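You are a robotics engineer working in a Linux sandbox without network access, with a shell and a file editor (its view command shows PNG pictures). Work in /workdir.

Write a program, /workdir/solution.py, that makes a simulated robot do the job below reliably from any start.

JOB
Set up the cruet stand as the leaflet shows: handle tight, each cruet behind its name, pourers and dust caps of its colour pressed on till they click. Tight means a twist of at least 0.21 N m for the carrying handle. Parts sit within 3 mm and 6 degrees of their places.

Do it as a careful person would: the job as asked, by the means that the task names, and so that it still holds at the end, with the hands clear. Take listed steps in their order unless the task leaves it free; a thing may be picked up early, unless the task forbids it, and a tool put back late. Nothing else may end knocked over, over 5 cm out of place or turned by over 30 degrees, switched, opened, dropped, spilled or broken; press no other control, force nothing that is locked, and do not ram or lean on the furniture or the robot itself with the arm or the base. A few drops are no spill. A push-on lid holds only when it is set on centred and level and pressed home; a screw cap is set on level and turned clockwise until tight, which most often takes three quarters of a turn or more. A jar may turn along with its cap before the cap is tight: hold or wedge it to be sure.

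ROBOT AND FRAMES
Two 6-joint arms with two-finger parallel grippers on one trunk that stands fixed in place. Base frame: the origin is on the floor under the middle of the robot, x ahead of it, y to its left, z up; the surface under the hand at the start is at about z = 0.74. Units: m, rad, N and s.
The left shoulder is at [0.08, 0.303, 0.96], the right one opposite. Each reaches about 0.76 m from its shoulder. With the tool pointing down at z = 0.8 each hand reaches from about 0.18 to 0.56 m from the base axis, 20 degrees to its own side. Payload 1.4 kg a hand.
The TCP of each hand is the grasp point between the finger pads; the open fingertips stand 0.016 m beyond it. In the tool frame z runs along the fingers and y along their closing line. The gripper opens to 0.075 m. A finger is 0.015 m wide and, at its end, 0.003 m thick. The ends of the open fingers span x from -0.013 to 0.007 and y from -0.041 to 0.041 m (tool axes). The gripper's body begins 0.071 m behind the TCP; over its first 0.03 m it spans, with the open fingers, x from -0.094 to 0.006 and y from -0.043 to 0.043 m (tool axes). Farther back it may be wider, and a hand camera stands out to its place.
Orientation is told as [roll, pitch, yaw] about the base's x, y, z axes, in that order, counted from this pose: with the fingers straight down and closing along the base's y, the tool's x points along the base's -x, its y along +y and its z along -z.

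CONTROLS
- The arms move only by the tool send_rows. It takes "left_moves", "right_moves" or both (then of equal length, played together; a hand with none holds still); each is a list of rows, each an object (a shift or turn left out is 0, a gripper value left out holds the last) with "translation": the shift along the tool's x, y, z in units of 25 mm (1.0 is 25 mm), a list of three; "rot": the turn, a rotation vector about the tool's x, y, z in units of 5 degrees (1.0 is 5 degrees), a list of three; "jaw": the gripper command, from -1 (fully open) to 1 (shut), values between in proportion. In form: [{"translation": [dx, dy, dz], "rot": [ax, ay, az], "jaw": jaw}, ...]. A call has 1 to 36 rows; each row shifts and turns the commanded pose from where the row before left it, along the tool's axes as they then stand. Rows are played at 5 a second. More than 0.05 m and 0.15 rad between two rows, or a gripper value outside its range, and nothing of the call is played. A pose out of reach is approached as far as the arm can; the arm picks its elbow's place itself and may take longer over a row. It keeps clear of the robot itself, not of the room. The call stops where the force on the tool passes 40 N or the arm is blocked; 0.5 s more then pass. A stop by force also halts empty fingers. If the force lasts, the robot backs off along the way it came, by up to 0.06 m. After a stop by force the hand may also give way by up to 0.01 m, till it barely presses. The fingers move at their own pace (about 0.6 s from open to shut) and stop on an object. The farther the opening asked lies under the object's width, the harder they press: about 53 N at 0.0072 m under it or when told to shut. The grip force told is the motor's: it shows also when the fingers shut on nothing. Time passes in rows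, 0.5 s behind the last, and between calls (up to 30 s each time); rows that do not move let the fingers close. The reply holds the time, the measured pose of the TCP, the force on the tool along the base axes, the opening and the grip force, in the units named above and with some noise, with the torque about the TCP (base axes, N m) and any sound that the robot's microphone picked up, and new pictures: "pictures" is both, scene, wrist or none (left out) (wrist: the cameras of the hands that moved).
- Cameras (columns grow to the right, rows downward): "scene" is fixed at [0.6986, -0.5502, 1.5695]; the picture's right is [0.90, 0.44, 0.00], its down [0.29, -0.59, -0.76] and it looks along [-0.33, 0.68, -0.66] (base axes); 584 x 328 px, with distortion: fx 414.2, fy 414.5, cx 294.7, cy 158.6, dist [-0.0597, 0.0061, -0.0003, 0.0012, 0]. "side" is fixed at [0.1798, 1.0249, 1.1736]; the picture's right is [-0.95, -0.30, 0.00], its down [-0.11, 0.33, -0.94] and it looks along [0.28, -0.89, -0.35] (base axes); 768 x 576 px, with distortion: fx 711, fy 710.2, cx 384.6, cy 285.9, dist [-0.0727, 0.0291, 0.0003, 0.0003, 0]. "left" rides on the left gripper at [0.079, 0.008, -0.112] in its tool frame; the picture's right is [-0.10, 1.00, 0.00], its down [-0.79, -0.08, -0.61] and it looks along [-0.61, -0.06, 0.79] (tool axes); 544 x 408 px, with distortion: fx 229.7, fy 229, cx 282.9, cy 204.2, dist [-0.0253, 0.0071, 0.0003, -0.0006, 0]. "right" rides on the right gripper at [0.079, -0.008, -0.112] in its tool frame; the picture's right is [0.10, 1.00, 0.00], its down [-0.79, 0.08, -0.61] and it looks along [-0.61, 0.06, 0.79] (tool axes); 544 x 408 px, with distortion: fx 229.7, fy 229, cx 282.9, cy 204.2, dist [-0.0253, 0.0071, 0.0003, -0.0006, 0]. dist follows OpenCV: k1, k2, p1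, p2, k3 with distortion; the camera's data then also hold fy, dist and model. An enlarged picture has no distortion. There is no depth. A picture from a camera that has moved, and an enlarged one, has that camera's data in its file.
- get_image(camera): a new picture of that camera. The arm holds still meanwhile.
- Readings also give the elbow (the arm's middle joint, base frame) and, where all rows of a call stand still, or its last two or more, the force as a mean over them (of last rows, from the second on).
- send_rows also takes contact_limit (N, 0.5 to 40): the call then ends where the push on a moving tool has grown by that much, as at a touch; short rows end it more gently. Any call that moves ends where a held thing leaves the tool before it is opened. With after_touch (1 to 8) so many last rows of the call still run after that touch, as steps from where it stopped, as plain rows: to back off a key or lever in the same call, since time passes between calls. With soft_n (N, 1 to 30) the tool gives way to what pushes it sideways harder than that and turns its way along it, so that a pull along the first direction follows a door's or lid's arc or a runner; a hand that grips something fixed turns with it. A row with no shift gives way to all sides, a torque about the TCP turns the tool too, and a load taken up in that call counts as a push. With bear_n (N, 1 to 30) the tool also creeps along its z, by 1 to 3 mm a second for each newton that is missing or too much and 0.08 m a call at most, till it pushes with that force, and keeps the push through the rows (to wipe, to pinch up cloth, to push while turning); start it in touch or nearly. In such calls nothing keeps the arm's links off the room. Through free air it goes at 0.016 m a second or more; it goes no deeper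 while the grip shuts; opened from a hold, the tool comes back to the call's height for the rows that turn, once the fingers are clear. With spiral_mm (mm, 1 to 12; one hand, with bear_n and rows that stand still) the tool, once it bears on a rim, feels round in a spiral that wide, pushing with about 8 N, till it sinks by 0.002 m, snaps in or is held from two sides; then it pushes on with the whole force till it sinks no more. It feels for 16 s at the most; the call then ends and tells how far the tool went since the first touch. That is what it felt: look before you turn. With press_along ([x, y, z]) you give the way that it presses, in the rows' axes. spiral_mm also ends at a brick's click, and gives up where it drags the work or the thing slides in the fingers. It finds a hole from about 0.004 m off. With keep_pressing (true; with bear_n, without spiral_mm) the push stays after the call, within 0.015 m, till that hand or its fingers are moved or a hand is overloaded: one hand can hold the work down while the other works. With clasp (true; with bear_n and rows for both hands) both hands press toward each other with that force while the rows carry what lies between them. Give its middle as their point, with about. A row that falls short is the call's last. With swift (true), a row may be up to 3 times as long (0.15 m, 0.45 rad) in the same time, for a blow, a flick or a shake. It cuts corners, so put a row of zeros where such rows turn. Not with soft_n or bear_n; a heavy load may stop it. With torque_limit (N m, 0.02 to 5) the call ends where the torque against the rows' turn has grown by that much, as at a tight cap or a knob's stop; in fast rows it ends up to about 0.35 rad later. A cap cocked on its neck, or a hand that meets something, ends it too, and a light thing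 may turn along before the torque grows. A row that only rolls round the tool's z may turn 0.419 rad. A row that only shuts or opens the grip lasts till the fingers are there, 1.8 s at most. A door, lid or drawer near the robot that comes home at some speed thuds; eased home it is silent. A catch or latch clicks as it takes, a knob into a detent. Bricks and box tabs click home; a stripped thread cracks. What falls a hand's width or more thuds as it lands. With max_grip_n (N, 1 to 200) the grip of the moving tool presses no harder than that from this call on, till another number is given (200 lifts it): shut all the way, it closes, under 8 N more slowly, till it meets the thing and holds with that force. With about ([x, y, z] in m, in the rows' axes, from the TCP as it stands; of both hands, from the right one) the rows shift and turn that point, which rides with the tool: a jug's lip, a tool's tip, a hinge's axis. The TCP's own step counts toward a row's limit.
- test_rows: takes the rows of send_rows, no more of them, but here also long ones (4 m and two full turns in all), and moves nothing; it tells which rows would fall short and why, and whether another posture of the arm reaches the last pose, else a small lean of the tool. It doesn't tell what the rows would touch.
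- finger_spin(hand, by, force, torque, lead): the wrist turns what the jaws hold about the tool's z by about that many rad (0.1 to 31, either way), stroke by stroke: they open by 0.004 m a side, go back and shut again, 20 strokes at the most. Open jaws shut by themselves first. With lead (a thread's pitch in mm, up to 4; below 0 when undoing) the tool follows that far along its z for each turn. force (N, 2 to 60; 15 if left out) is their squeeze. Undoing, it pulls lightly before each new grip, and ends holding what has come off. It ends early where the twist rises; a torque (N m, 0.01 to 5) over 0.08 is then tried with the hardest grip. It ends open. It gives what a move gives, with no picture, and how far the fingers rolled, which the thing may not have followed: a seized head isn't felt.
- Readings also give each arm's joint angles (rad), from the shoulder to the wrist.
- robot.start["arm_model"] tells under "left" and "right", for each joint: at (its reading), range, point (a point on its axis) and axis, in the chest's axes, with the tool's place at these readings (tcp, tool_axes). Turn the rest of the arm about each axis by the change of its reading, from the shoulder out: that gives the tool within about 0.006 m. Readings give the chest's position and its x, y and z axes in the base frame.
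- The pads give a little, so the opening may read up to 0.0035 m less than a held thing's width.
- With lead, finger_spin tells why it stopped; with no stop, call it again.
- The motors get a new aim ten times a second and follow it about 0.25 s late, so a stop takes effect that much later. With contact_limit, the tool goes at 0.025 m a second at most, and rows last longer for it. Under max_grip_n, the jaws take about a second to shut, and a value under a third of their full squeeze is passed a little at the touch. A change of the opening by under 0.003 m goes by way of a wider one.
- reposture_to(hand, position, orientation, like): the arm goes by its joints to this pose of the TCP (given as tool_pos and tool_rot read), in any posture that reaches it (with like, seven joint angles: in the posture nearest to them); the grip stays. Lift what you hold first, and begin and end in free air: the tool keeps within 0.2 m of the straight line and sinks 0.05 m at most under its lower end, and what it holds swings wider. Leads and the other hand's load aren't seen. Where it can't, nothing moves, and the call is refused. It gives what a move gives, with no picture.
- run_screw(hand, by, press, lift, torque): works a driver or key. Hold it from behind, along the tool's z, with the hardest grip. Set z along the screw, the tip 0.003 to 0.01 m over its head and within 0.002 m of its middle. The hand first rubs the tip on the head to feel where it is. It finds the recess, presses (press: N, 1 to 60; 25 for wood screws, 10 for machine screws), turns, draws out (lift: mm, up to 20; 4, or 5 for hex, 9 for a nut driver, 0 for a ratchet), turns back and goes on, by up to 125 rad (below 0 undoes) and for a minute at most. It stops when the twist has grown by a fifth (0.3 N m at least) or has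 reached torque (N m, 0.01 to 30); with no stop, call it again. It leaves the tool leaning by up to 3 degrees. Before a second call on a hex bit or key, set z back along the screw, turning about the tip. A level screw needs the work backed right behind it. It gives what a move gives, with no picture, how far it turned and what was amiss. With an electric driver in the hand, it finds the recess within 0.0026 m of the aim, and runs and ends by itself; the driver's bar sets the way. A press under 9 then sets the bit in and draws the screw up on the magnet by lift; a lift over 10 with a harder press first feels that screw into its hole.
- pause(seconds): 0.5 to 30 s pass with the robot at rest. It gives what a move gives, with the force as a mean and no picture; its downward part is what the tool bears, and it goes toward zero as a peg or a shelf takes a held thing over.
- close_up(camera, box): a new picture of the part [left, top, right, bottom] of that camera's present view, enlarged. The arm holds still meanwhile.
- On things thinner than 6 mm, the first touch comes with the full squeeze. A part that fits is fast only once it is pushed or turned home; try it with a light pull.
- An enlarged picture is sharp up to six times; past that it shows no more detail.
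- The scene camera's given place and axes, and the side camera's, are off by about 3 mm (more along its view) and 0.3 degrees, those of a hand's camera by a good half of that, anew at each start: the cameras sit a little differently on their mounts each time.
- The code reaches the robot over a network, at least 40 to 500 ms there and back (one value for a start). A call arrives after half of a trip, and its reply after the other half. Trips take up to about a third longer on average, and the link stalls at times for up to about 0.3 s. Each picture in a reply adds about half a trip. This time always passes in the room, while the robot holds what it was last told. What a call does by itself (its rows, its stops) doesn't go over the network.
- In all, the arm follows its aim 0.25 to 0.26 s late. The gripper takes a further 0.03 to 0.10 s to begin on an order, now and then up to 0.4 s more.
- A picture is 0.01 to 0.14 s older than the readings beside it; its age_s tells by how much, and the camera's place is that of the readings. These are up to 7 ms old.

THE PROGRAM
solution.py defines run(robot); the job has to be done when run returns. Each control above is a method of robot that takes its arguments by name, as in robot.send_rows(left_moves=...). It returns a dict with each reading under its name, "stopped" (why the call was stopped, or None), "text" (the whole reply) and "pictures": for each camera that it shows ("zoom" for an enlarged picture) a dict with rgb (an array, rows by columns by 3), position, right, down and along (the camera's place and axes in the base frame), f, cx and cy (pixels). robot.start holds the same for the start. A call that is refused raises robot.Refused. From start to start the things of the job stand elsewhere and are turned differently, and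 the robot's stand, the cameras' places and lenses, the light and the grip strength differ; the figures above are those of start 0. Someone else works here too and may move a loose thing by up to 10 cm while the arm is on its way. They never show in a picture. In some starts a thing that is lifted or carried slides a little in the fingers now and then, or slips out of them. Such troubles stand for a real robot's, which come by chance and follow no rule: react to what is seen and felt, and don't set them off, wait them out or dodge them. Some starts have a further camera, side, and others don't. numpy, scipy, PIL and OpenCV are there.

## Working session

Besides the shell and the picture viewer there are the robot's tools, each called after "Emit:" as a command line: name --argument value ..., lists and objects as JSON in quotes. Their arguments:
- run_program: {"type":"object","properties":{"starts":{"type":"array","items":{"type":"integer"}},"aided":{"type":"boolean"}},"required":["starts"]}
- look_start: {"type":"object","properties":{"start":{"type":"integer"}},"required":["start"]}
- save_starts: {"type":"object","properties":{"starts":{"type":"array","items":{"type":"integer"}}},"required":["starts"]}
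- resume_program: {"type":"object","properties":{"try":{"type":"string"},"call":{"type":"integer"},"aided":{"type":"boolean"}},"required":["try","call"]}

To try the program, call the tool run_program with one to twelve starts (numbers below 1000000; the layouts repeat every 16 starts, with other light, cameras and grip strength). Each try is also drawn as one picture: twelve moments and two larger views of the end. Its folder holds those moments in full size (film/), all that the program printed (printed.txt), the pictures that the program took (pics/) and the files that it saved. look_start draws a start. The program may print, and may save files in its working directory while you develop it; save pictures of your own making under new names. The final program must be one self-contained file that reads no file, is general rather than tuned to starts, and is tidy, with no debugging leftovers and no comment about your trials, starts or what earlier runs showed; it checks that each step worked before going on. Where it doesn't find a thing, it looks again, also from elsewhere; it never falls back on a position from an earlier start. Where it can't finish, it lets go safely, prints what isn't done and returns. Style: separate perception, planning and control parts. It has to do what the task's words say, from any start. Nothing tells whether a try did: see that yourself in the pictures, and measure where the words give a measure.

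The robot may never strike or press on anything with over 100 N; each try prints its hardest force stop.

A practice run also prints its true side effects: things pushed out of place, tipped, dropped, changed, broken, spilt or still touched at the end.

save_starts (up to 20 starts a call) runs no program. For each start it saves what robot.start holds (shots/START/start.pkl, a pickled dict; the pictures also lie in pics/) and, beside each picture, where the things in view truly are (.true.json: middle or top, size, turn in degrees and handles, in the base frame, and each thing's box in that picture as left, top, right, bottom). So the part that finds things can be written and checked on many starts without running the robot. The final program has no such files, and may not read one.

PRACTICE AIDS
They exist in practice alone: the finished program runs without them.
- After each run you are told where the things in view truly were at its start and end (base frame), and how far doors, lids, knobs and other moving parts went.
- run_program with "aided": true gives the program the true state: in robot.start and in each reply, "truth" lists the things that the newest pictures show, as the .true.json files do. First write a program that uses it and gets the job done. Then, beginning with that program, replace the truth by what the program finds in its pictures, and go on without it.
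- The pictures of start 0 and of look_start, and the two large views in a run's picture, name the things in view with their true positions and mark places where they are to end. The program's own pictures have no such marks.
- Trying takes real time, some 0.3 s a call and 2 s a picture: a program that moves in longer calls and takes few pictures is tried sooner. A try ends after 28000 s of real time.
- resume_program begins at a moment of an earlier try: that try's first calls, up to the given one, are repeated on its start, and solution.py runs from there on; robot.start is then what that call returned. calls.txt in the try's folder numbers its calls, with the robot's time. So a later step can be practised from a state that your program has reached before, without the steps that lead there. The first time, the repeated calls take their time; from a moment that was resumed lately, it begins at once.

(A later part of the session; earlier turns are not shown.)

```bash
cd /workdir && cat src/c_shapes.py src/d_parts.py
```

```text
# ======================================================================================
# Perception: solid models
# ======================================================================================

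# Looks of each surface, as (log red/green, log blue/green, log brightness): mean and spread.
PALETTE = {
    'table': ((-0.12, 0.17, 4.62), (0.06, 0.06, 0.45)),
    'gripper': ((0.02, 0.04, 4.02), (0.06, 0.06, 0.40)),
    'marble': ((0.04, 0.00, 5.12), (0.05, 0.05, 0.30)),
    'marble side': ((0.03, 0.02, 4.65), (0.06, 0.06, 0.40)),
    'green': ((-0.37, -0.54, 4.32), (0.15, 0.20, 0.45)),
    'red': ((0.85, 0.05, 4.20), (0.25, 0.10, 0.48)),
    'green glass': ((-0.13, -0.25, 4.43), (0.11, 0.14, 0.32)),
    'red glass': ((0.27, -0.04, 4.42), (0.14, 0.07, 0.32)),
    'brass': ((0.29, -0.83, 4.32), (0.11, 0.28, 0.55)),
    'walnut': ((0.26, -0.12, 4.15), (0.09, 0.08, 0.40)),
    'walnut side': ((0.23, -0.09, 3.77), (0.09, 0.08, 0.40)),
    'beech': ((0.30, -0.30, 4.85), (0.08, 0.10, 0.35)),
    'beech side': ((0.29, -0.30, 4.43), (0.08, 0.10, 0.35)),
    'steel': ((0.02, 0.03, 4.30), (0.08, 0.07, 0.60)),
    'rubber': ((0.02, 0.07, 3.73), (0.07, 0.07, 0.40)),
    'paper': ((0.04, -0.01, 5.08), (0.06, 0.05, 0.35)),
}
SURFACE = {name: index for index, name in enumerate(PALETTE)}
SURFACE_MEAN = np.array([mean for mean, _ in PALETTE.values()], np.float32)
SURFACE_SPREAD = np.array([spread for _, spread in PALETTE.values()], np.float32)


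class Shape:
    """A rigid model, built from sizes in mm: surfaces and edges to be seen, and solids to keep clear of."""

    def __init__(self):
        self.faces, self.cones, self.holes, self.lines, self.rings = [], [], [], [], []
        self.solids, self.skin = [], np.zeros((0, 3))

    def solid_box(self, half_x, half_y, z0, z1, x=0, y=0, rotation=np.eye(3)):
        place = pose_of(rotation @ np.array([x, y, (z0 + z1) / 2]) * MM, rotation)
        half = np.array([half_x, half_y, (z1 - z0) / 2]) * MM
        self.solids.append((inverse(place), half))
        ticks = [np.linspace(-size, size, 2 + int(size / 0.008)) for size in half]
        grid = np.stack(np.meshgrid(*ticks), axis=-1).reshape(-1, 3)
        return self.cover(carry(place, grid[np.isclose(np.abs(grid), half).sum(axis=1) >= 2]))

    def solid_rods(self, *rods, x=0, y=0):
        """Upright cylinders, each as (radius, bottom, top)."""
        ring = np.array([rot_z(angle)[:, 0] for angle in np.arange(10) * np.pi / 5])
        for radius, z0, z1 in np.array(rods) * MM:
            middle = np.array([x * MM, y * MM, (z0 + z1) / 2])
            self.solids.append((pose_of(-middle), np.array([radius, (z1 - z0) / 2])))
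            for z in np.linspace(z0, z1, 2 + int((z1 - z0) / 0.02)):
                self.cover(ring * radius + (*middle[:2], z))
        return self

    def cover(self, points):
        self.skin = np.vstack([self.skin, points])
        self.low, self.high = self.skin.min(axis=0), self.skin.max(axis=0)
        self.middle, self.radius = (self.low + self.high) / 2, norm(self.high - self.low) / 2
        return self

    def distance(self, points):
        nearest = np.full(len(points), np.inf)
        for place, half in self.solids:
            local = np.abs(carry(place, points))
            gaps = (local if len(half) == 3 else np.c_[norm(local[:, :2]), local[:, 2]]) - half
            nearest = np.minimum(nearest, norm(np.maximum(gaps, 0)) + np.minimum(gaps.max(axis=1), 0))
        return nearest

    def face(self, corner, side_a, side_b, surface, triangle=False):
        corner, side_a, side_b = (np.array(v) * MM for v in (corner, side_a, side_b))
        dual = np.linalg.inv(np.array([side_a, side_b, np.cross(side_a, side_b)]))
        self.faces.append((corner, dual, triangle, SURFACE[surface]))
        return self

    def outline(self, corners, trust):
        corners = np.array(corners) * MM
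        self.lines += [(corners[i - 1], corners[i], trust) for i in range(len(corners))]

    def patch(self, x0, x1, y0, y1, z, surface, trust=1.0):
        self.outline([(x0, y0, z), (x1, y0, z), (x1, y1, z), (x0, y1, z)], trust)
        return self.face((x0, y0, z), (x1 - x0, 0, 0), (0, y1 - y0, 0), surface)

    def walls(self, half_x, half_y, z0, z1, surface, trust=1.0, y=0):
        corners = np.array([(-half_x, -half_y), (half_x, -half_y), (half_x, half_y), (-half_x, half_y)])
        corners = corners + (0, y)
        for here, there in zip(corners, np.roll(corners, 1, axis=0)):
            self.face((*here, z0), (*(there - here), 0), (0, 0, z1 - z0), surface)
            self.lines.append((np.r_[here, z0] * MM, np.r_[here, z1] * MM, trust))
        return self

    def block(self, half_x, half_y, z0, z1, top, side, trust=1.0, y=0):
        self.patch(-half_x, half_x, y - half_y, y + half_y, z1, top, trust)
        self.patch(-half_x, half_x, y - half_y, y + half_y, z0, side, trust)
        return self.walls(half_x, half_y, z0, z1, side, trust, y)

    def lathe(self, profile, x=0, y=0):
        """A turned surface: rows of (radius, height, surface up to the next row, trust in its edges)."""
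        for (r0, z0, surface, trust), (r1, z1, *_) in zip(profile, profile[1:]):
            self.cones.append((*(np.array([x, y, r0, z0, r1, z1]) * MM), SURFACE[surface], trust))
        trusts = [row[3] for row in profile[:-1]]
        for (r, z, *_), before, after in zip(profile, [0] + trusts, trusts + [0]):
            if r > 0:
                self.rings.append((*(np.array([x, y, r, z]) * MM), max(before, after)))
        return self

    def bore(self, x, y, radius, z0, z1, surface, trust=1.0):
        self.holes.append((*(np.array([x, y, radius, z0, z1]) * MM), 2))
        return self.lathe([(radius, z0, surface, trust), (radius, z1)], x, y)

    def square_bore(self, half, z0, z1, surface, trust=1.0):
        self.holes.append((0, 0, half * MM, z0 * MM, z1 * MM, np.inf))
        for z in (z0, z1):
            self.outline([(-half, -half, z), (half, -half, z), (half, half, z), (-half, half, z)], trust)
        return self.walls(half, half, z0, z1, surface, trust)

    def hull(self, points, surface):
        points = np.array(points, float)
        for a, b, c in points[ConvexHull(points).simplices]:
            self.face(a, b - a, c - a, surface, triangle=True)
        return self

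    def cast(self, eye, rays):
        """Distance along each ray (in ray lengths) to the first hit, and the surface there."""
        reach, surfaces = [], []
        with np.errstate(all='ignore'):
            if self.faces:
                corner, dual, triangle, surface = (np.array(column) for column in zip(*self.faces))
                start = np.einsum('fi,fij->jf', eye - corner, dual)
                t = -start[2] / (rays @ dual[:, :, 2].T)
                a, b = (start[k] + t * (rays @ dual[:, :, k].T) for k in (0, 1))
                hit = (t > 0) & (a >= 0) & (b >= 0) & (np.where(triangle, a + b, np.maximum(a, b)) <= 1)
                ray, face = np.nonzero(hit)
                point = eye + t[ray, face, None] * rays[ray]
                for x, y, radius, z0, z1, order in self.holes:
                    inside = np.linalg.norm(point[:, :2] - (x, y), order, axis=1) < radius - 1e-6
                    inside &= (point[:, 2] > z0 - 1e-6) & (point[:, 2] < z1 + 1e-6)
                    hit[ray[inside], face[inside]] = False
                reach.append(np.where(hit, t, np.inf))
                surfaces.append(surface)
            if self.cones:
                x, y, r0, z0, r1, z1, surface, _ = np.array(self.cones).T
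                dx, dy, dz = rays.T[:, :, None]
                ex, ey, slope = eye[0] - x, eye[1] - y, (r1 - r0) / (z1 - z0)
                at_eye = r0 + slope * (eye[2] - z0)
                a = dx * dx + dy * dy - (slope * dz) ** 2
                b = ex * dx + ey * dy - at_eye * slope * dz
                root = np.sqrt(b * b - a * (ex * ex + ey * ey - at_eye ** 2))
                t = (z0 - eye[2]) / dz
                radius = np.hypot(ex + t * dx, ey + t * dy)
                best = np.where((z0 == z1) & (t > 0) & ((radius - r0) * (radius - r1) <= 0), t, np.inf)
                for t in ((-b - root) / a, (-b + root) / a):
                    z = eye[2] + t * dz
                    best = np.where((t > 0) & (t < best) & ((z - z0) * (z - z1) < 0), t, best)
                reach.append(best)
                surfaces.append(surface.astype(int))
        reach = np.hstack(reach)
        return reach.min(axis=1), np.hstack(surfaces)[reach.argmin(axis=1)]

    def edges(self, eye, spacing):
        """Points, directions and trust along all creases, and along the outlines seen from the eye."""
        lines = list(self.lines)
        for x, y, r0, z0, r1, z1, _, trust in self.cones:
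            if z0 != z1:
                cosine = (r0 + (r1 - r0) * (eye[2] - z0) / (z1 - z0)) / np.hypot(eye[0] - x, eye[1] - y)
                for sign in (-1, 1) if abs(cosine) < 1 else ():
                    angle = np.arctan2(eye[1] - y, eye[0] - x) + sign * np.arccos(cosine)
                    out = np.array([np.cos(angle), np.sin(angle), 0])
                    lines.append(((x, y, z0) + r0 * out, (x, y, z1) + r1 * out, trust))
        rows = []
        for start, end, trust in lines:
            length = norm(end - start)
            count = int(round(length / spacing)) if trust else 0
            along = (np.arange(count)[:, None] + 0.5) / max(count, 1)
            rows.append(np.c_[start + along * (end - start), np.tile([*(end - start) / length, trust], (count, 1))])
        for x, y, r, z, trust in self.rings:
            angle = np.linspace(0, 2 * np.pi, max(12, int(2 * np.pi * r / spacing)) if trust else 0, endpoint=False)
            c, s, one = np.cos(angle), np.sin(angle), np.ones_like(angle)
            rows.append(np.c_[x + r * c, y + r * s, z * one, -s, c, 0 * one, trust * one])
        rows = np.vstack(rows)
        return rows[:, :3], rows[:, 3:6], rows[:, 6]


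# ======================================================================================
# Perception: the parts, the things around them and the gripper (sizes in mm)
# ======================================================================================

TABLE_Z = 0.74
WELL_X, WELL_FLOOR, POST_SHOULDER, STUD_TOP = 47, 16, 70, 94.3
GUARD_HEIGHT, HANDLE_LENGTH, CRUET_HEIGHT, PLUG_LENGTH, SPOUT_TOP, RACK_HEIGHT = 12, 120, 128, 16, 46, 28
LEAFLET_LEAN = 36 * DEG


def base_shape():
    """Origin: on the table under the post. The names lie toward -y, the green one toward -x."""
    shape = Shape().block(87.82, 44.9, 1.1, 24, 'marble', 'marble side', 0.3, y=-9.1)
    for sign, colour in ((-1, 'green'), (1, 'red')):
        shape.patch(*sorted((sign * 16.15, sign * 77.95)), -47.98, -30.16, 24.7, colour)
        shape.bore(sign * WELL_X, 0, 23.07, WELL_FLOOR, 24, 'marble side', 0.15)
        shape.lathe([(0, WELL_FLOOR, 'marble', 0), (23.07, WELL_FLOOR)], sign * WELL_X)
    shape.lathe([(7.8, 24, 'brass', 1), (7.8, POST_SHOULDER, 'brass', 0.5), (0, POST_SHOULDER)])
    shape.block(5, 5, POST_SHOULDER, 80.3, 'brass', 'brass', 0.5)
    shape.lathe([(3.8, 80.3, 'brass', 0.5), (3.8, 92.8, 'brass', 0.5), (2.9, STUD_TOP, 'brass', 0.5), (0, STUD_TOP)])
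    return shape.solid_box(88, 45, 0, 25, y=-9.1).solid_rods((8, 25, 81), (4, 81, 95))


def guard_shape():
    shape = Shape().block(77, 28.95, 0, GUARD_HEIGHT, 'walnut', 'walnut side')
    for x in (-WELL_X, WELL_X):
        shape.bore(x, 0, 23.35, 0, GUARD_HEIGHT, 'walnut side')
    return shape.square_bore(5.6, 0, GUARD_HEIGHT, 'walnut side', 0.3).solid_box(77, 29, 0, GUARD_HEIGHT)


def handle_shape():
    shape = Shape().lathe([
        (0, 0, 'brass', 0), (8.9, 0, 'brass', 1), (8.9, 18, 'brass', 1), (4.45, 24, 'brass', 1), (4.45, 86, 'walnut', 0.3),
        (8.3, 86, 'walnut', 0.3), (14.75, 91.6, 'walnut', 0.4), (14.75, 115.3, 'walnut', 0.4),
        (10.4, HANDLE_LENGTH, 'walnut', 0.4), (0, HANDLE_LENGTH)])
    return shape.solid_rods((9, 0, 22), (4.5, 22, 87), (15, 87, HANDLE_LENGTH))


def cruet_shape(colour):
    glass = colour + ' glass'
    shape = Shape().lathe([
        (0, 0, glass, 0), (20.5, 0, glass, 0.3), (22, 2, glass, 0.3), (22, 19, colour, 1), (22.2, 19, colour, 1),
        (22.2, 49, glass, 1), (22, 49, glass, 0.6), (22, 84.5, glass, 0.6), (12.5, 104.7, glass, 1),
        (12.5, CRUET_HEIGHT, glass, 1), (0, CRUET_HEIGHT)])
    return shape.solid_rods((22, 0, 89), (18, 89, 99), (12.5, 99, CRUET_HEIGHT))


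def pourer_shape(colour):
    """Origin: under the collar."""
    shape = Shape().lathe([
        (0, -PLUG_LENGTH, 'rubber', 0), (7, -PLUG_LENGTH, 'rubber', 0.7), (8.75, -13, 'rubber', 0.7), (8.75, 0, colour, 0),
        (13.85, 0, colour, 1), (13.85, 10.6, colour, 1), (12.6, 11.9, colour, 1), (5.1, 11.9, 'steel', 0.5),
        (3.45, 31.5, 'steel', 0.7), (3.45, 44.1, 'steel', 0.7), (2.2, SPOUT_TOP, 'steel', 0.5), (0, SPOUT_TOP)])
    return shape.solid_rods((9, -PLUG_LENGTH, 0), (14, 0, 12), (4.5, 12, SPOUT_TOP))


def cap_shape(colour):
    shape = Shape().lathe([
        (0, 0, colour, 0), (7.46, 0, colour, 1), (7.46, 13.45, colour, 1), (7.18, 13.45, colour, 1),
        (7.18, 18.8, colour, 1), (5.05, 22, colour, 1), (0, 22)])
    return shape.solid_rods((7.5, 0, 22))


def rack_shape():
    return Shape().block(83, 28, 0, RACK_HEIGHT, 'beech', 'beech side').solid_box(83, 28, 0, RACK_HEIGHT)


def leaflet_shape():
    """Origin: the middle of its lower edge; it leans back toward +y."""
    lean = rot_x(-LEAFLET_LEAN)
    shape = Shape().face((-210, 0, 0), (420, 0, 0), lean[:, 2] * 325, 'paper')
    shape.outline([lean @ (x, 0, z) for x, z in ((-210, 0), (210, 0), (210, 325), (-210, 325))], 1)
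    return shape.solid_box(212, 10, 0, 330, y=8, rotation=lean).solid_box(212, 70, 0, 80, y=130)


def trunk_shape():
    """The robot's beam, mast and shoulders, in the base frame."""
    shape = Shape().solid_box(100, 400, 700, 920, x=35).solid_rods((50, 900, 1300), x=30)
    for y in (-300, 300):
        shape.solid_rods((60, 900, 1030), x=60, y=y)
    return shape


@lru_cache(maxsize=None)
def gripper_shape(opening):
    """What the hand's camera sees of the gripper, in the tool frame, for an opening in mm."""
    shape = Shape()
    # height, extent in x, inner and outer face; then the trust in the edges up to the next level
    levels = [(15.1, -6.4, 5.6, 0.1, 2.9, 1), (-12.2, -27.1, 5.8, 0.1, 7.6, 0.3),
              (-54.7, -63, 8.5, 4, 22.7, 0), (-68, -108, 8.5, 4, 24, 0)]
    for sign in (-1, 1):
        rings = [[(x, sign * (opening / 2 + y), z) for x, y in ((x1, y0), (x1, y1), (x0, y1), (x0, y0))]
                 for z, x0, x1, y0, y1, _ in levels]
        shape.outline(rings[0], 1)
        for lower, upper, level in zip(rings, rings[1:], levels):
            shape.hull(lower + upper, 'gripper')
            shape.lines += [(np.array(a) * MM, np.array(b) * MM, level[-1]) for a, b in zip(lower, upper)]
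    shape.hull([(x, y, z) for x in (-92, 8) for y in (-64, 64) for z in (-64, -100)], 'gripper')
    return shape.solid_box(60, 64, -100, 16, x=-50)


@lru_cache(maxsize=None)
def gripper_spheres(opening):
    """Spheres (x, y, z, radius in m; tool frame) that fill the gripper and its camera."""
    spheres = []
    for z in (15, 10, 4, -3, -11, -19, -28, -37, -46, -57, -69):
        back = np.interp(z, (-47, -39, -27, -12, 15), (-106, -64, -44, -27, -7))
        thickness = np.interp(z, (-55, -12, 15), (23, 7, 2))
        for x in np.linspace(back, 5, 2 + int((5 - back) / 13)):
            spheres += [(x, sign * (opening / 2 + y), z, 1) for sign in (-1, 1) for y in (1, thickness)]
    spheres += [(x, y, -81, 13) for x in (-80, -61, -42, -23, -4) for y in (-33, -11, 11, 33)]
    spheres += [(-44, 0, z, 34) for z in (-110, -135, -160, -190)] + [(-87, 0, -102, 18)]
    spheres += [(x, 0, -125, 9) for x in (5, 20, 35, 50, 65)] + [(86, y, -122, 18) for y in (-8, 8)]
    return np.array(spheres) * MM


class Kind:
    """A sort of thing. grip: its width between the fingers and how far down it they may reach;
    lift: the rise that frees it from its rest; symmetry: the turn that leaves it the same (0: any)."""

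    def __init__(self, shape, symmetry=0.0, grip=(0, 0), offsets=(0,), lift=20, weight=0.0, play=(0.15, 0.15)):
        self.shape, self.symmetry, self.weight, self.offsets = shape, symmetry, weight, np.array(offsets) * MM
        (self.width, self.floor), self.lift, self.play = np.array(grip) * MM, lift * MM, play


KINDS = {
    'base': Kind(base_shape(), 2 * np.pi, play=((0.1, 0.1, 0), (0, 0, 0.1))),
    'rack': Kind(rack_shape(), np.pi),
    'leaflet': Kind(leaflet_shape(), 2 * np.pi),
    'guard': Kind(guard_shape(), np.pi, grip=(58, 2.5), offsets=(0, 22, -22, 45, -45), weight=0.5, play=(0.2, (0.3, 0.3, 1.5))),
    'handle': Kind(handle_shape(), grip=(30, 95), lift=35, weight=0.7),
}
for hue in ('green', 'red'):
    KINDS[hue + ' cruet'] = Kind(cruet_shape(hue), grip=(25, 107), weight=1.2, play=(0.4, 0.7))
    KINDS[hue + ' pourer'] = Kind(pourer_shape(hue), grip=(27.6, 2), lift=28, weight=0.1)
    KINDS[hue + ' cap'] = Kind(cap_shape(hue), grip=(15, 4))
```

```bash
cd /workdir && cat src/e_view.py src/f_belief.py
```

```text
# ======================================================================================
# Perception: pictures, and fitting the models to their edges
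# ======================================================================================

def colour_features(rgb):
    logs = np.log(np.maximum(rgb, 0) + 8)
    return np.stack([logs[..., 0] - logs[..., 1], logs[..., 2] - logs[..., 1], logs.mean(axis=-1)], axis=-1)


def colour_cast(rgb):
    """How the table's colour in this picture differs from the palette's; None if too little of it shows."""
    features = colour_features(cv2.blur(rgb.astype(np.float32), (5, 5))[::4, ::4]).reshape(-1, 3)
    table = features[(features[:, 1] - features[:, 0] > 0.17) & (features[:, 1] > 0.07) & (features[:, 2] > 3.9)]
    if len(table) < 0.08 * len(features):
        return None
    return ((np.median(table, axis=0) - SURFACE_MEAN[SURFACE['table']]) * (0.8, 0.8, 0.6)).astype(np.float32)


def likeness(features, surface):
    """From 0 to 1: how well the colours suit the surface."""
    distance = (((features - SURFACE_MEAN[surface]) / SURFACE_SPREAD[surface]) ** 2).sum(axis=-1)
    return (1 + distance / 9) ** -2.5


class View:
    """A picture free of distortion, with the camera's pose (columns: right, down, along)."""

    def __init__(self, picture, cast=None):
        self.f, self.centre = float(picture['f']), np.array([picture['cx'], picture['cy']], float)
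        rgb = np.ascontiguousarray(picture['rgb'][..., :3])
        if np.any(picture.get('dist', 0)):
            lens, ideal = (np.array([[self.f, 0, self.centre[0]], [0, fy, self.centre[1]], [0, 0, 1]])
                           for fy in (picture['fy'], self.f))
            rgb = cv2.undistort(rgb, lens, np.array(picture['dist'], float), None, ideal)
        self.size = np.array(rgb.shape[1::-1])
        self.rgb = rgb.astype(np.float32)
        own_cast = colour_cast(rgb)
        self.cast = own_cast if own_cast is not None else np.zeros(3, np.float32) if cast is None else cast
        left, _, right = np.linalg.svd(np.array([picture['right'], picture['down'], picture['along']]).T)
        self.pose = pose_of(picture['position'], left @ right)
        self.blurred, self.maps = {}, {}

    def project(self, points):
        local = carry(inverse(self.pose), points)
        return self.centre + self.f * local[..., :2] / np.maximum(local[..., 2:], 0.01)

    def rays(self, pixels):
        flat = (np.asarray(pixels) - self.centre) / self.f
        return np.concatenate([flat, np.ones_like(flat[..., :1])], axis=-1) @ self.pose[:3, :3].T

    def on_plane(self, pixels, height):
        rays = self.rays(pixels)
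        return self.pose[:3, 3] + rays * ((height - self.pose[2, 3]) / np.minimum(rays[..., 2:], -1e-3))

    def shows(self, pixels, margin=2):
        return np.all((pixels >= margin) & (pixels <= self.size - 1 - margin), axis=-1)

    def pixel_size(self, point):
        return norm(point - self.pose[:3, 3]) / self.f

    def smooth(self, blur):
        if blur not in self.blurred:
            self.blurred[blur] = cv2.GaussianBlur(self.rgb, (0, 0), blur)
        return self.blurred[blur]

    def surface_map(self, surface):
        if surface not in self.maps:
            self.maps[surface] = likeness(colour_features(self.smooth(0.8)) - self.cast, surface).astype(np.float32)
        return self.maps[surface]


def sample(image, pixels):
    """The image's values at an array of pixel places."""
    flat = pixels.reshape(-1, 2).astype(np.float32)
    grid = np.resize(flat, (-(-len(flat) // 512), 512, 2))
    values = cv2.remap(image, grid, None, cv2.INTER_LINEAR, borderMode=cv2.BORDER_REPLICATE)
    return values.reshape(-1, *image.shape[2:])[:len(flat)].reshape(*pixels.shape[:-1], *image.shape[2:])


def cast_rays(view, pixels, bodies):
    """Depth and surface that the bodies, pairs of shape and pose, would show at these pixels."""
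    rays = view.rays(pixels.reshape(-1, 2))
    depth, surface = np.full(len(rays), np.inf), np.full(len(rays), SURFACE['table'])
    for shape, pose in bodies:
        eye, local = carry(inverse(pose), view.pose[:3, 3]), rays @ pose[:3, :3]
        near = np.nonzero(norm(np.cross(local, shape.middle - eye)) < 1.1 * shape.radius * norm(local))[0]
        if len(near):
            reach, hit = shape.cast(eye, local[near])
            surface[near] = np.where(reach < depth[near], hit, surface[near])
            depth[near] = np.minimum(reach, depth[near])
    return depth.reshape(pixels.shape[:-1]), surface.reshape(pixels.shape[:-1])


class Outline:
    """The edges of one body that a view should show, with the surfaces on their two sides."""

    def __init__(self, view, shape, pose, others=(), spacing=6):
        eye = carry(inverse(pose), view.pose[:3, 3])
        local, direction, trust = shape.edges(eye, spacing * view.pixel_size(pose[:3, 3]))
        points = carry(pose, local)
        pixels = view.project(points)
        tangent = view.project(carry(pose, local + direction * 1e-4)) - pixels
        normal = tangent[:, ::-1] * (1, -1) / np.maximum(norm(tangent), 1e-9)[:, None]
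        depth = carry(inverse(view.pose), points)[:, 2]
        keep = np.nonzero(view.shows(pixels, 5) & (depth > 0.02))[0]
        across = np.array([-2.5, -0.15, 0.15, 2.5])[:, None, None]
        seen, surface = cast_rays(view, pixels[keep] + across * normal[keep], [(shape, pose), *others])
        clean = (surface[0] == surface[1]) & (surface[2] == surface[3]) & (surface[1] != surface[2])
        clean &= np.abs(seen[1:3].min(axis=0) - depth[keep]) < 1.5 * MM + 5 * depth[keep] / view.f * 0.5
        keep = keep[clean]
        self.local, self.pixels, self.normal, self.trust = local[keep], pixels[keep], normal[keep], trust[keep]
        self.sides = surface[1:3, clean]
        self.open = np.isinf(seen[1:3, clean])
        self.outward = np.trunc(np.clip((seen[2, clean] - seen[1, clean]) / (3 * MM), -1, 1))

    def __len__(self):
        return len(self.local)

    def match(self, view, reach):
        """Offsets along the normals (pixels) and, for each edge point, how like its edge each offset looks."""
        step = 1.0 if reach <= 14 else 2.0
        offsets = np.arange(-np.ceil(reach / step) - 4, np.ceil(reach / step) + 5) * step
        line = self.pixels[:, None] + offsets[:, None] * self.normal[:, None]
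        aside = (self.normal[:, ::-1] * (1, -1))[:, None] * 1.5 * step
        colours = sum(sample(view.smooth(0.8 * step), line + k * aside) for k in (-1, 0, 1)) / 3
        features = colour_features(colours) - view.cast
        slope = norm(colours[:, 2:] - colours[:, :-2])[:, 2:-2]
        before, after = features[:, :-6], features[:, 6:]
        first, second = self.sides[:, :, None]
        slack = np.where(self.open, 0.35, 0.08)[:, :, None]
        suits = (slack[0] + (1 - slack[0]) * likeness(before, first)) * (slack[1] + (1 - slack[1]) * likeness(after, second))
        swapped = likeness(before, second) * likeness(after, first)
        score = suits * np.clip(2 * suits / (suits + swapped) - 0.9, 0, 1) * slope / (slope + 10)
        peak = (slope[:, 1:-1] >= slope[:, :-2]) & (slope[:, 1:-1] > slope[:, 2:]) & view.shows(line[:, 4:-4])
        bend = np.minimum(slope[:, :-2] - 2 * slope[:, 1:-1] + slope[:, 2:], -1e-6)
        fine = np.where(peak, 0.5 * (slope[:, :-2] - slope[:, 2:]) / bend, 0)
        return offsets[4:-4] + fine * step, score[:, 1:-1] * peak

    def best_shift(self, view, reach):
        """The shift in the picture, up to reach pixels, that suits the edges best."""
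        step = max(1.5, reach / 22)
        steps = np.arange(-reach, reach + 1e-6, step)
        shifts = np.stack(np.meshgrid(steps, steps), axis=-1).reshape(-1, 2)
        total = np.zeros(len(shifts))
        chosen = np.arange(len(self))[::max(1, len(self) // 120)]
        for side, sign in ((0, -1), (1, 1)):
            for surface in set(self.sides[side, chosen][~self.open[side, chosen]]):
                group = chosen[self.sides[side, chosen] == surface]
                chart = cv2.GaussianBlur(view.surface_map(surface), (0, 0), 0.6 * step)
                inward = sign * (1 + step) * self.normal[group, None]
                places = self.pixels[group, None] + shifts
                contrast = sample(chart, places + inward) - sample(chart, places - inward)
                total += self.trust[group] @ (np.maximum(contrast, -0.1) * view.shows(places))
        return shifts[np.argmax(total * (1 - 0.1 * (norm(shifts) / reach) ** 2))]


# ======================================================================================
# Perception: one Kalman filter over a tree of frames (arms, cameras, parts)
# ======================================================================================

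def spread(shift, turn):
    """Covariance of a pose from standard deviations in mm and degrees."""
    return np.diag(np.r_[np.broadcast_to(shift, 3) * MM, np.broadcast_to(turn, 3) * DEG] ** 2)


def cross_matrix(v):
    return np.array([[0, -v[2], v[1]], [v[2], 0, -v[0]], [-v[1], v[0], 0]])


class Frame:
    """Something whose pose in its parent's frame is estimated."""

    def __init__(self, belief, parent, local, covariance, shape=None):
        self.belief, self.parent, self.local, self.shape = belief, parent, local, shape
        self.block = belief.add(self, covariance)

    @property
    def parent_pose(self):
        return np.eye(4) if self.parent is None else self.parent.pose

    @property
    def pose(self):
        return self.parent_pose @ self.local

    @property
    def position(self):
        return self.pose[:3, 3]

    def attach(self, parent, local, covariance):
        self.parent, self.local = parent, local
        self.belief.fade(self.block, 0.0, covariance)

    def loosen(self, covariance):
        self.belief.fade(self.block, 1.0, covariance)

    def save(self):
        return self.local

    def restore(self, saved, step):
        self.local = nudged(saved, step)

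    def own_twists(self):
        axes = self.parent_pose[:3, :3]
        return np.block([[axes, cross_matrix(self.position) @ axes], [np.zeros((3, 3)), axes]])

    def twists(self):
        """How the frame moves (velocity at the origin, turn) with each number of the filter's state."""
        total = np.zeros((6, len(self.belief.covariance))) if self.parent is None else self.parent.twists()
        total[:, self.block] += self.own_twists()
        return total


class Joints(Frame):
    """An arm's joints: each truly stands at its reading plus a lasting offset plus its gear's play."""

    OFFSET = np.array([0.6, 0.8, 0.8, 3.5, 3.5, 3.5]) * DEG
    DRIFT = np.array([0.03, 0.06, 0.06, 0.08, 0.05, 0.04]) * DEG
    BACKLASH = np.array([0.15, 0.04, 0.04, 0.03, 0.05, 0.055]) * DEG
    SCATTER = np.array([0.06, 0.04, 0.04, 0.06, 0.05, 0.05]) * DEG

    def __init__(self, belief, parent, reading):
        self.reading, self.slack, self.error = reading, np.zeros(6), np.zeros(12)
        super().__init__(belief, parent, None, np.diag(np.r_[self.OFFSET, self.SCATTER + self.BACKLASH] ** 2))
        self.restore(self.error, 0)

    @property
    def offset(self):
        return self.error[:6] + self.error[6:] + self.slack

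    def read(self, reading):
        change, self.reading = reading - self.reading, reading
        self.slack = np.clip(self.slack - change, -self.BACKLASH, self.BACKLASH)
        kept = np.r_[np.ones(6), np.exp(-np.abs(change) / (0.3 * DEG))]
        drift = self.DRIFT ** 2 * np.abs(change[:5]).sum()
        self.belief.fade(self.block, kept, np.diag(np.r_[drift, self.SCATTER ** 2 * (1 - kept[6:] ** 2)]))
        self.restore(self.error * kept, 0)

    def save(self):
        return self.error

    def restore(self, saved, step):
        self.error = saved + step
        self.local, self.points, self.axes = arm_chain(self.reading + self.offset)

    def own_twists(self):
        points, axes = carry(self.parent_pose, self.points), self.axes @ self.parent_pose[:3, :3].T
        return np.tile(np.c_[np.cross(points, axes), axes].T, 2)


class Belief:
    """The frames with their joint covariance; pictures correct them."""

    def __init__(self):
        self.frames, self.covariance = [], np.zeros((0, 0))

    def add(self, frame, covariance):
        size = len(self.covariance)
        self.frames.append(frame)
        self.covariance = np.pad(self.covariance, (0, len(covariance)))
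        self.covariance[size:, size:] = covariance
        return slice(size, len(self.covariance))

    def fade(self, block, kept, added):
        self.covariance[block, :] *= np.reshape(kept, (-1, 1))
        self.covariance[:, block] *= kept
        self.covariance[block, block] += added

    def doubt(self, frame, other, point):
        """Covariance of a point's place on one frame as seen from another."""
        moves = np.c_[np.eye(3), -cross_matrix(point)] @ (frame.twists() - other.twists())
        return moves @ self.covariance @ moves.T

    def save(self):
        return [frame.save() for frame in self.frames], self.covariance.copy()

    def restore(self, saved, step=None):
        states, self.covariance = saved[0], saved[1].copy()
        for frame, state in zip(self.frames, states):
            frame.restore(state, np.zeros(frame.block.stop - frame.block.start) if step is None else step[frame.block])


class EdgeSet:
    """One body's outline in a view with the edges found near it, linear in the body's twist.

    Each picture may also show the body a little displaced, and its outline a little swollen."""

    def __init__(self, view, camera, body, scenery, covariance, limit):
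        self.body = body
        self.outline = outline = Outline(view, body.shape, body.pose, scenery)
        self.moves = np.pad(body.twists() - camera.twists(), ((0, 1), (0, 0)))
        points = carry(body.pose, outline.local)
        self.depth = carry(inverse(view.pose), points)[:, 2]
        self.slopes = np.c_[self.gradient(view, points, outline.normal), outline.outward * view.f / self.depth]
        doubt = self.moves @ covariance @ self.moves.T
        self.doubt = np.sqrt(np.einsum('ni,ij,nj->n', self.slopes, doubt, self.slopes).max(initial=0))
        self.reach = float(np.clip(3 * self.doubt + 4, 0, limit))
        self.noise = np.hypot(0.3, 0.05 * MM * view.f / self.depth) * np.sqrt(max(3.0, len(outline) / 25))
        self.information, self.pull = np.zeros((7, 7)), np.zeros(7)
        if len(outline):
            self.offsets, self.scores = outline.match(view, self.reach)
            blur = 0.1 * MM + 0.15 * self.depth.mean() / view.f
            sizes = np.diag([blur] * 3 + [0.1 * DEG] * 3 + [1.2 * blur])
            sizes[:3, 3:6] = cross_matrix(points.mean(axis=0)) @ sizes[3:6, 3:6]
            self.nuisance = sizes @ sizes.T

    @staticmethod
    def gradient(view, points, normals):
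        local = carry(inverse(view.pose), points)
        push = np.c_[normals, -(normals * local[:, :2]).sum(axis=1) / local[:, 2]] * (view.f / local[:, 2:])
        push = push @ view.pose[:3, :3].T
        return np.c_[push, np.cross(points, push)]

    def equations(self, step, narrowing):
        """Normal equations for a further step, from the edge that suits each point best."""
        twist = self.moves @ step
        expected = self.slopes @ (twist + self.nuisance @ (self.pull - self.information @ twist))
        width = max(self.reach * narrowing, 0.8)
        pick = (self.scores * np.exp(-0.5 * ((self.offsets - expected[:, None]) / (1.5 * width)) ** 2)).argmax(axis=1)
        found, self.score = (values[np.arange(len(pick)), pick] for values in (self.offsets, self.scores))
        self.misfit = found - expected
        self.weight = self.outline.trust * np.minimum(self.score / 0.3, 1) / (1 + (self.misfit / width) ** 2) ** 2
        weighted = self.slopes.T * (self.weight / self.noise ** 2)
        weighted = np.linalg.solve(np.eye(7) + weighted @ self.slopes @ self.nuisance, weighted)
        self.information, self.pull = weighted @ self.slopes, weighted @ found
        return self.moves.T @ self.information @ self.moves, self.moves.T @ self.pull

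    def quality(self, view):
        """The share of the outline that was found where the fit puts it."""
        close = np.abs(self.misfit) < np.maximum(1.3, 0.4 * MM * view.f / self.depth)
        return float(self.outline.trust @ (close * np.minimum(self.score / 0.15, 1)) / self.outline.trust.sum())


def fit_view(belief, view, camera, bodies, scenery=()):
    """Corrects the belief so that the bodies' edges meet the picture's.

    scenery holds the frames that may hide them. Gives, for each body that shows, how well it fits."""
    saved = belief.save()
    prior, size = saved[1], len(saved[1])
    step, covariance = np.zeros(size), prior

    def edge_set(body, limit):
        view.pose = camera.pose
        others = [(frame.shape, frame.pose) for frame in dict.fromkeys([*bodies, *scenery]) if frame is not body]
        return EdgeSet(view, camera, body, others, covariance, limit)

    def solve(information, pull):
        posterior = np.linalg.solve(np.eye(size) + prior @ information, prior)
        return posterior @ (pull + information @ step), (posterior + posterior.T) / 2

    for body in bodies:
        edges = edge_set(body, 4)
        if len(edges.outline) >= 12 and edges.doubt > 4:
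            shift = edges.outline.best_shift(view, min(3.5 * edges.doubt, 0.2 * view.f))
            middle = np.tile(carry(body.pose, edges.outline.local).mean(axis=0), (2, 1))
            rows = EdgeSet.gradient(view, middle, np.eye(2)) @ edges.moves[:6]
            gain = covariance @ rows.T @ np.linalg.inv(rows @ covariance @ rows.T + 4 * np.eye(2))
            step, covariance = step + gain @ shift, covariance - gain @ rows @ covariance
            belief.restore(saved, step)
    sets = []
    for limit in (24, 12, 6, 4):
        sets = [edges for edges in (edge_set(body, limit) for body in bodies) if len(edges.outline) >= 8]
        if not sets:
            belief.restore(saved)
            return {}
        new_step = step
        for narrowing in (0.6, 0.45, 0.33, 0.25, 0.2):
            terms = [edges.equations(new_step - step, narrowing) for edges in sets]
            new_step, posterior = solve(*(sum(column) for column in zip(*terms)))
        step = new_step
        belief.restore(saved, step)
    belief.covariance = posterior
    view.pose, view.edge_sets = camera.pose, sets
    return {edges.body: edges.quality(view) for edges in sets}
```

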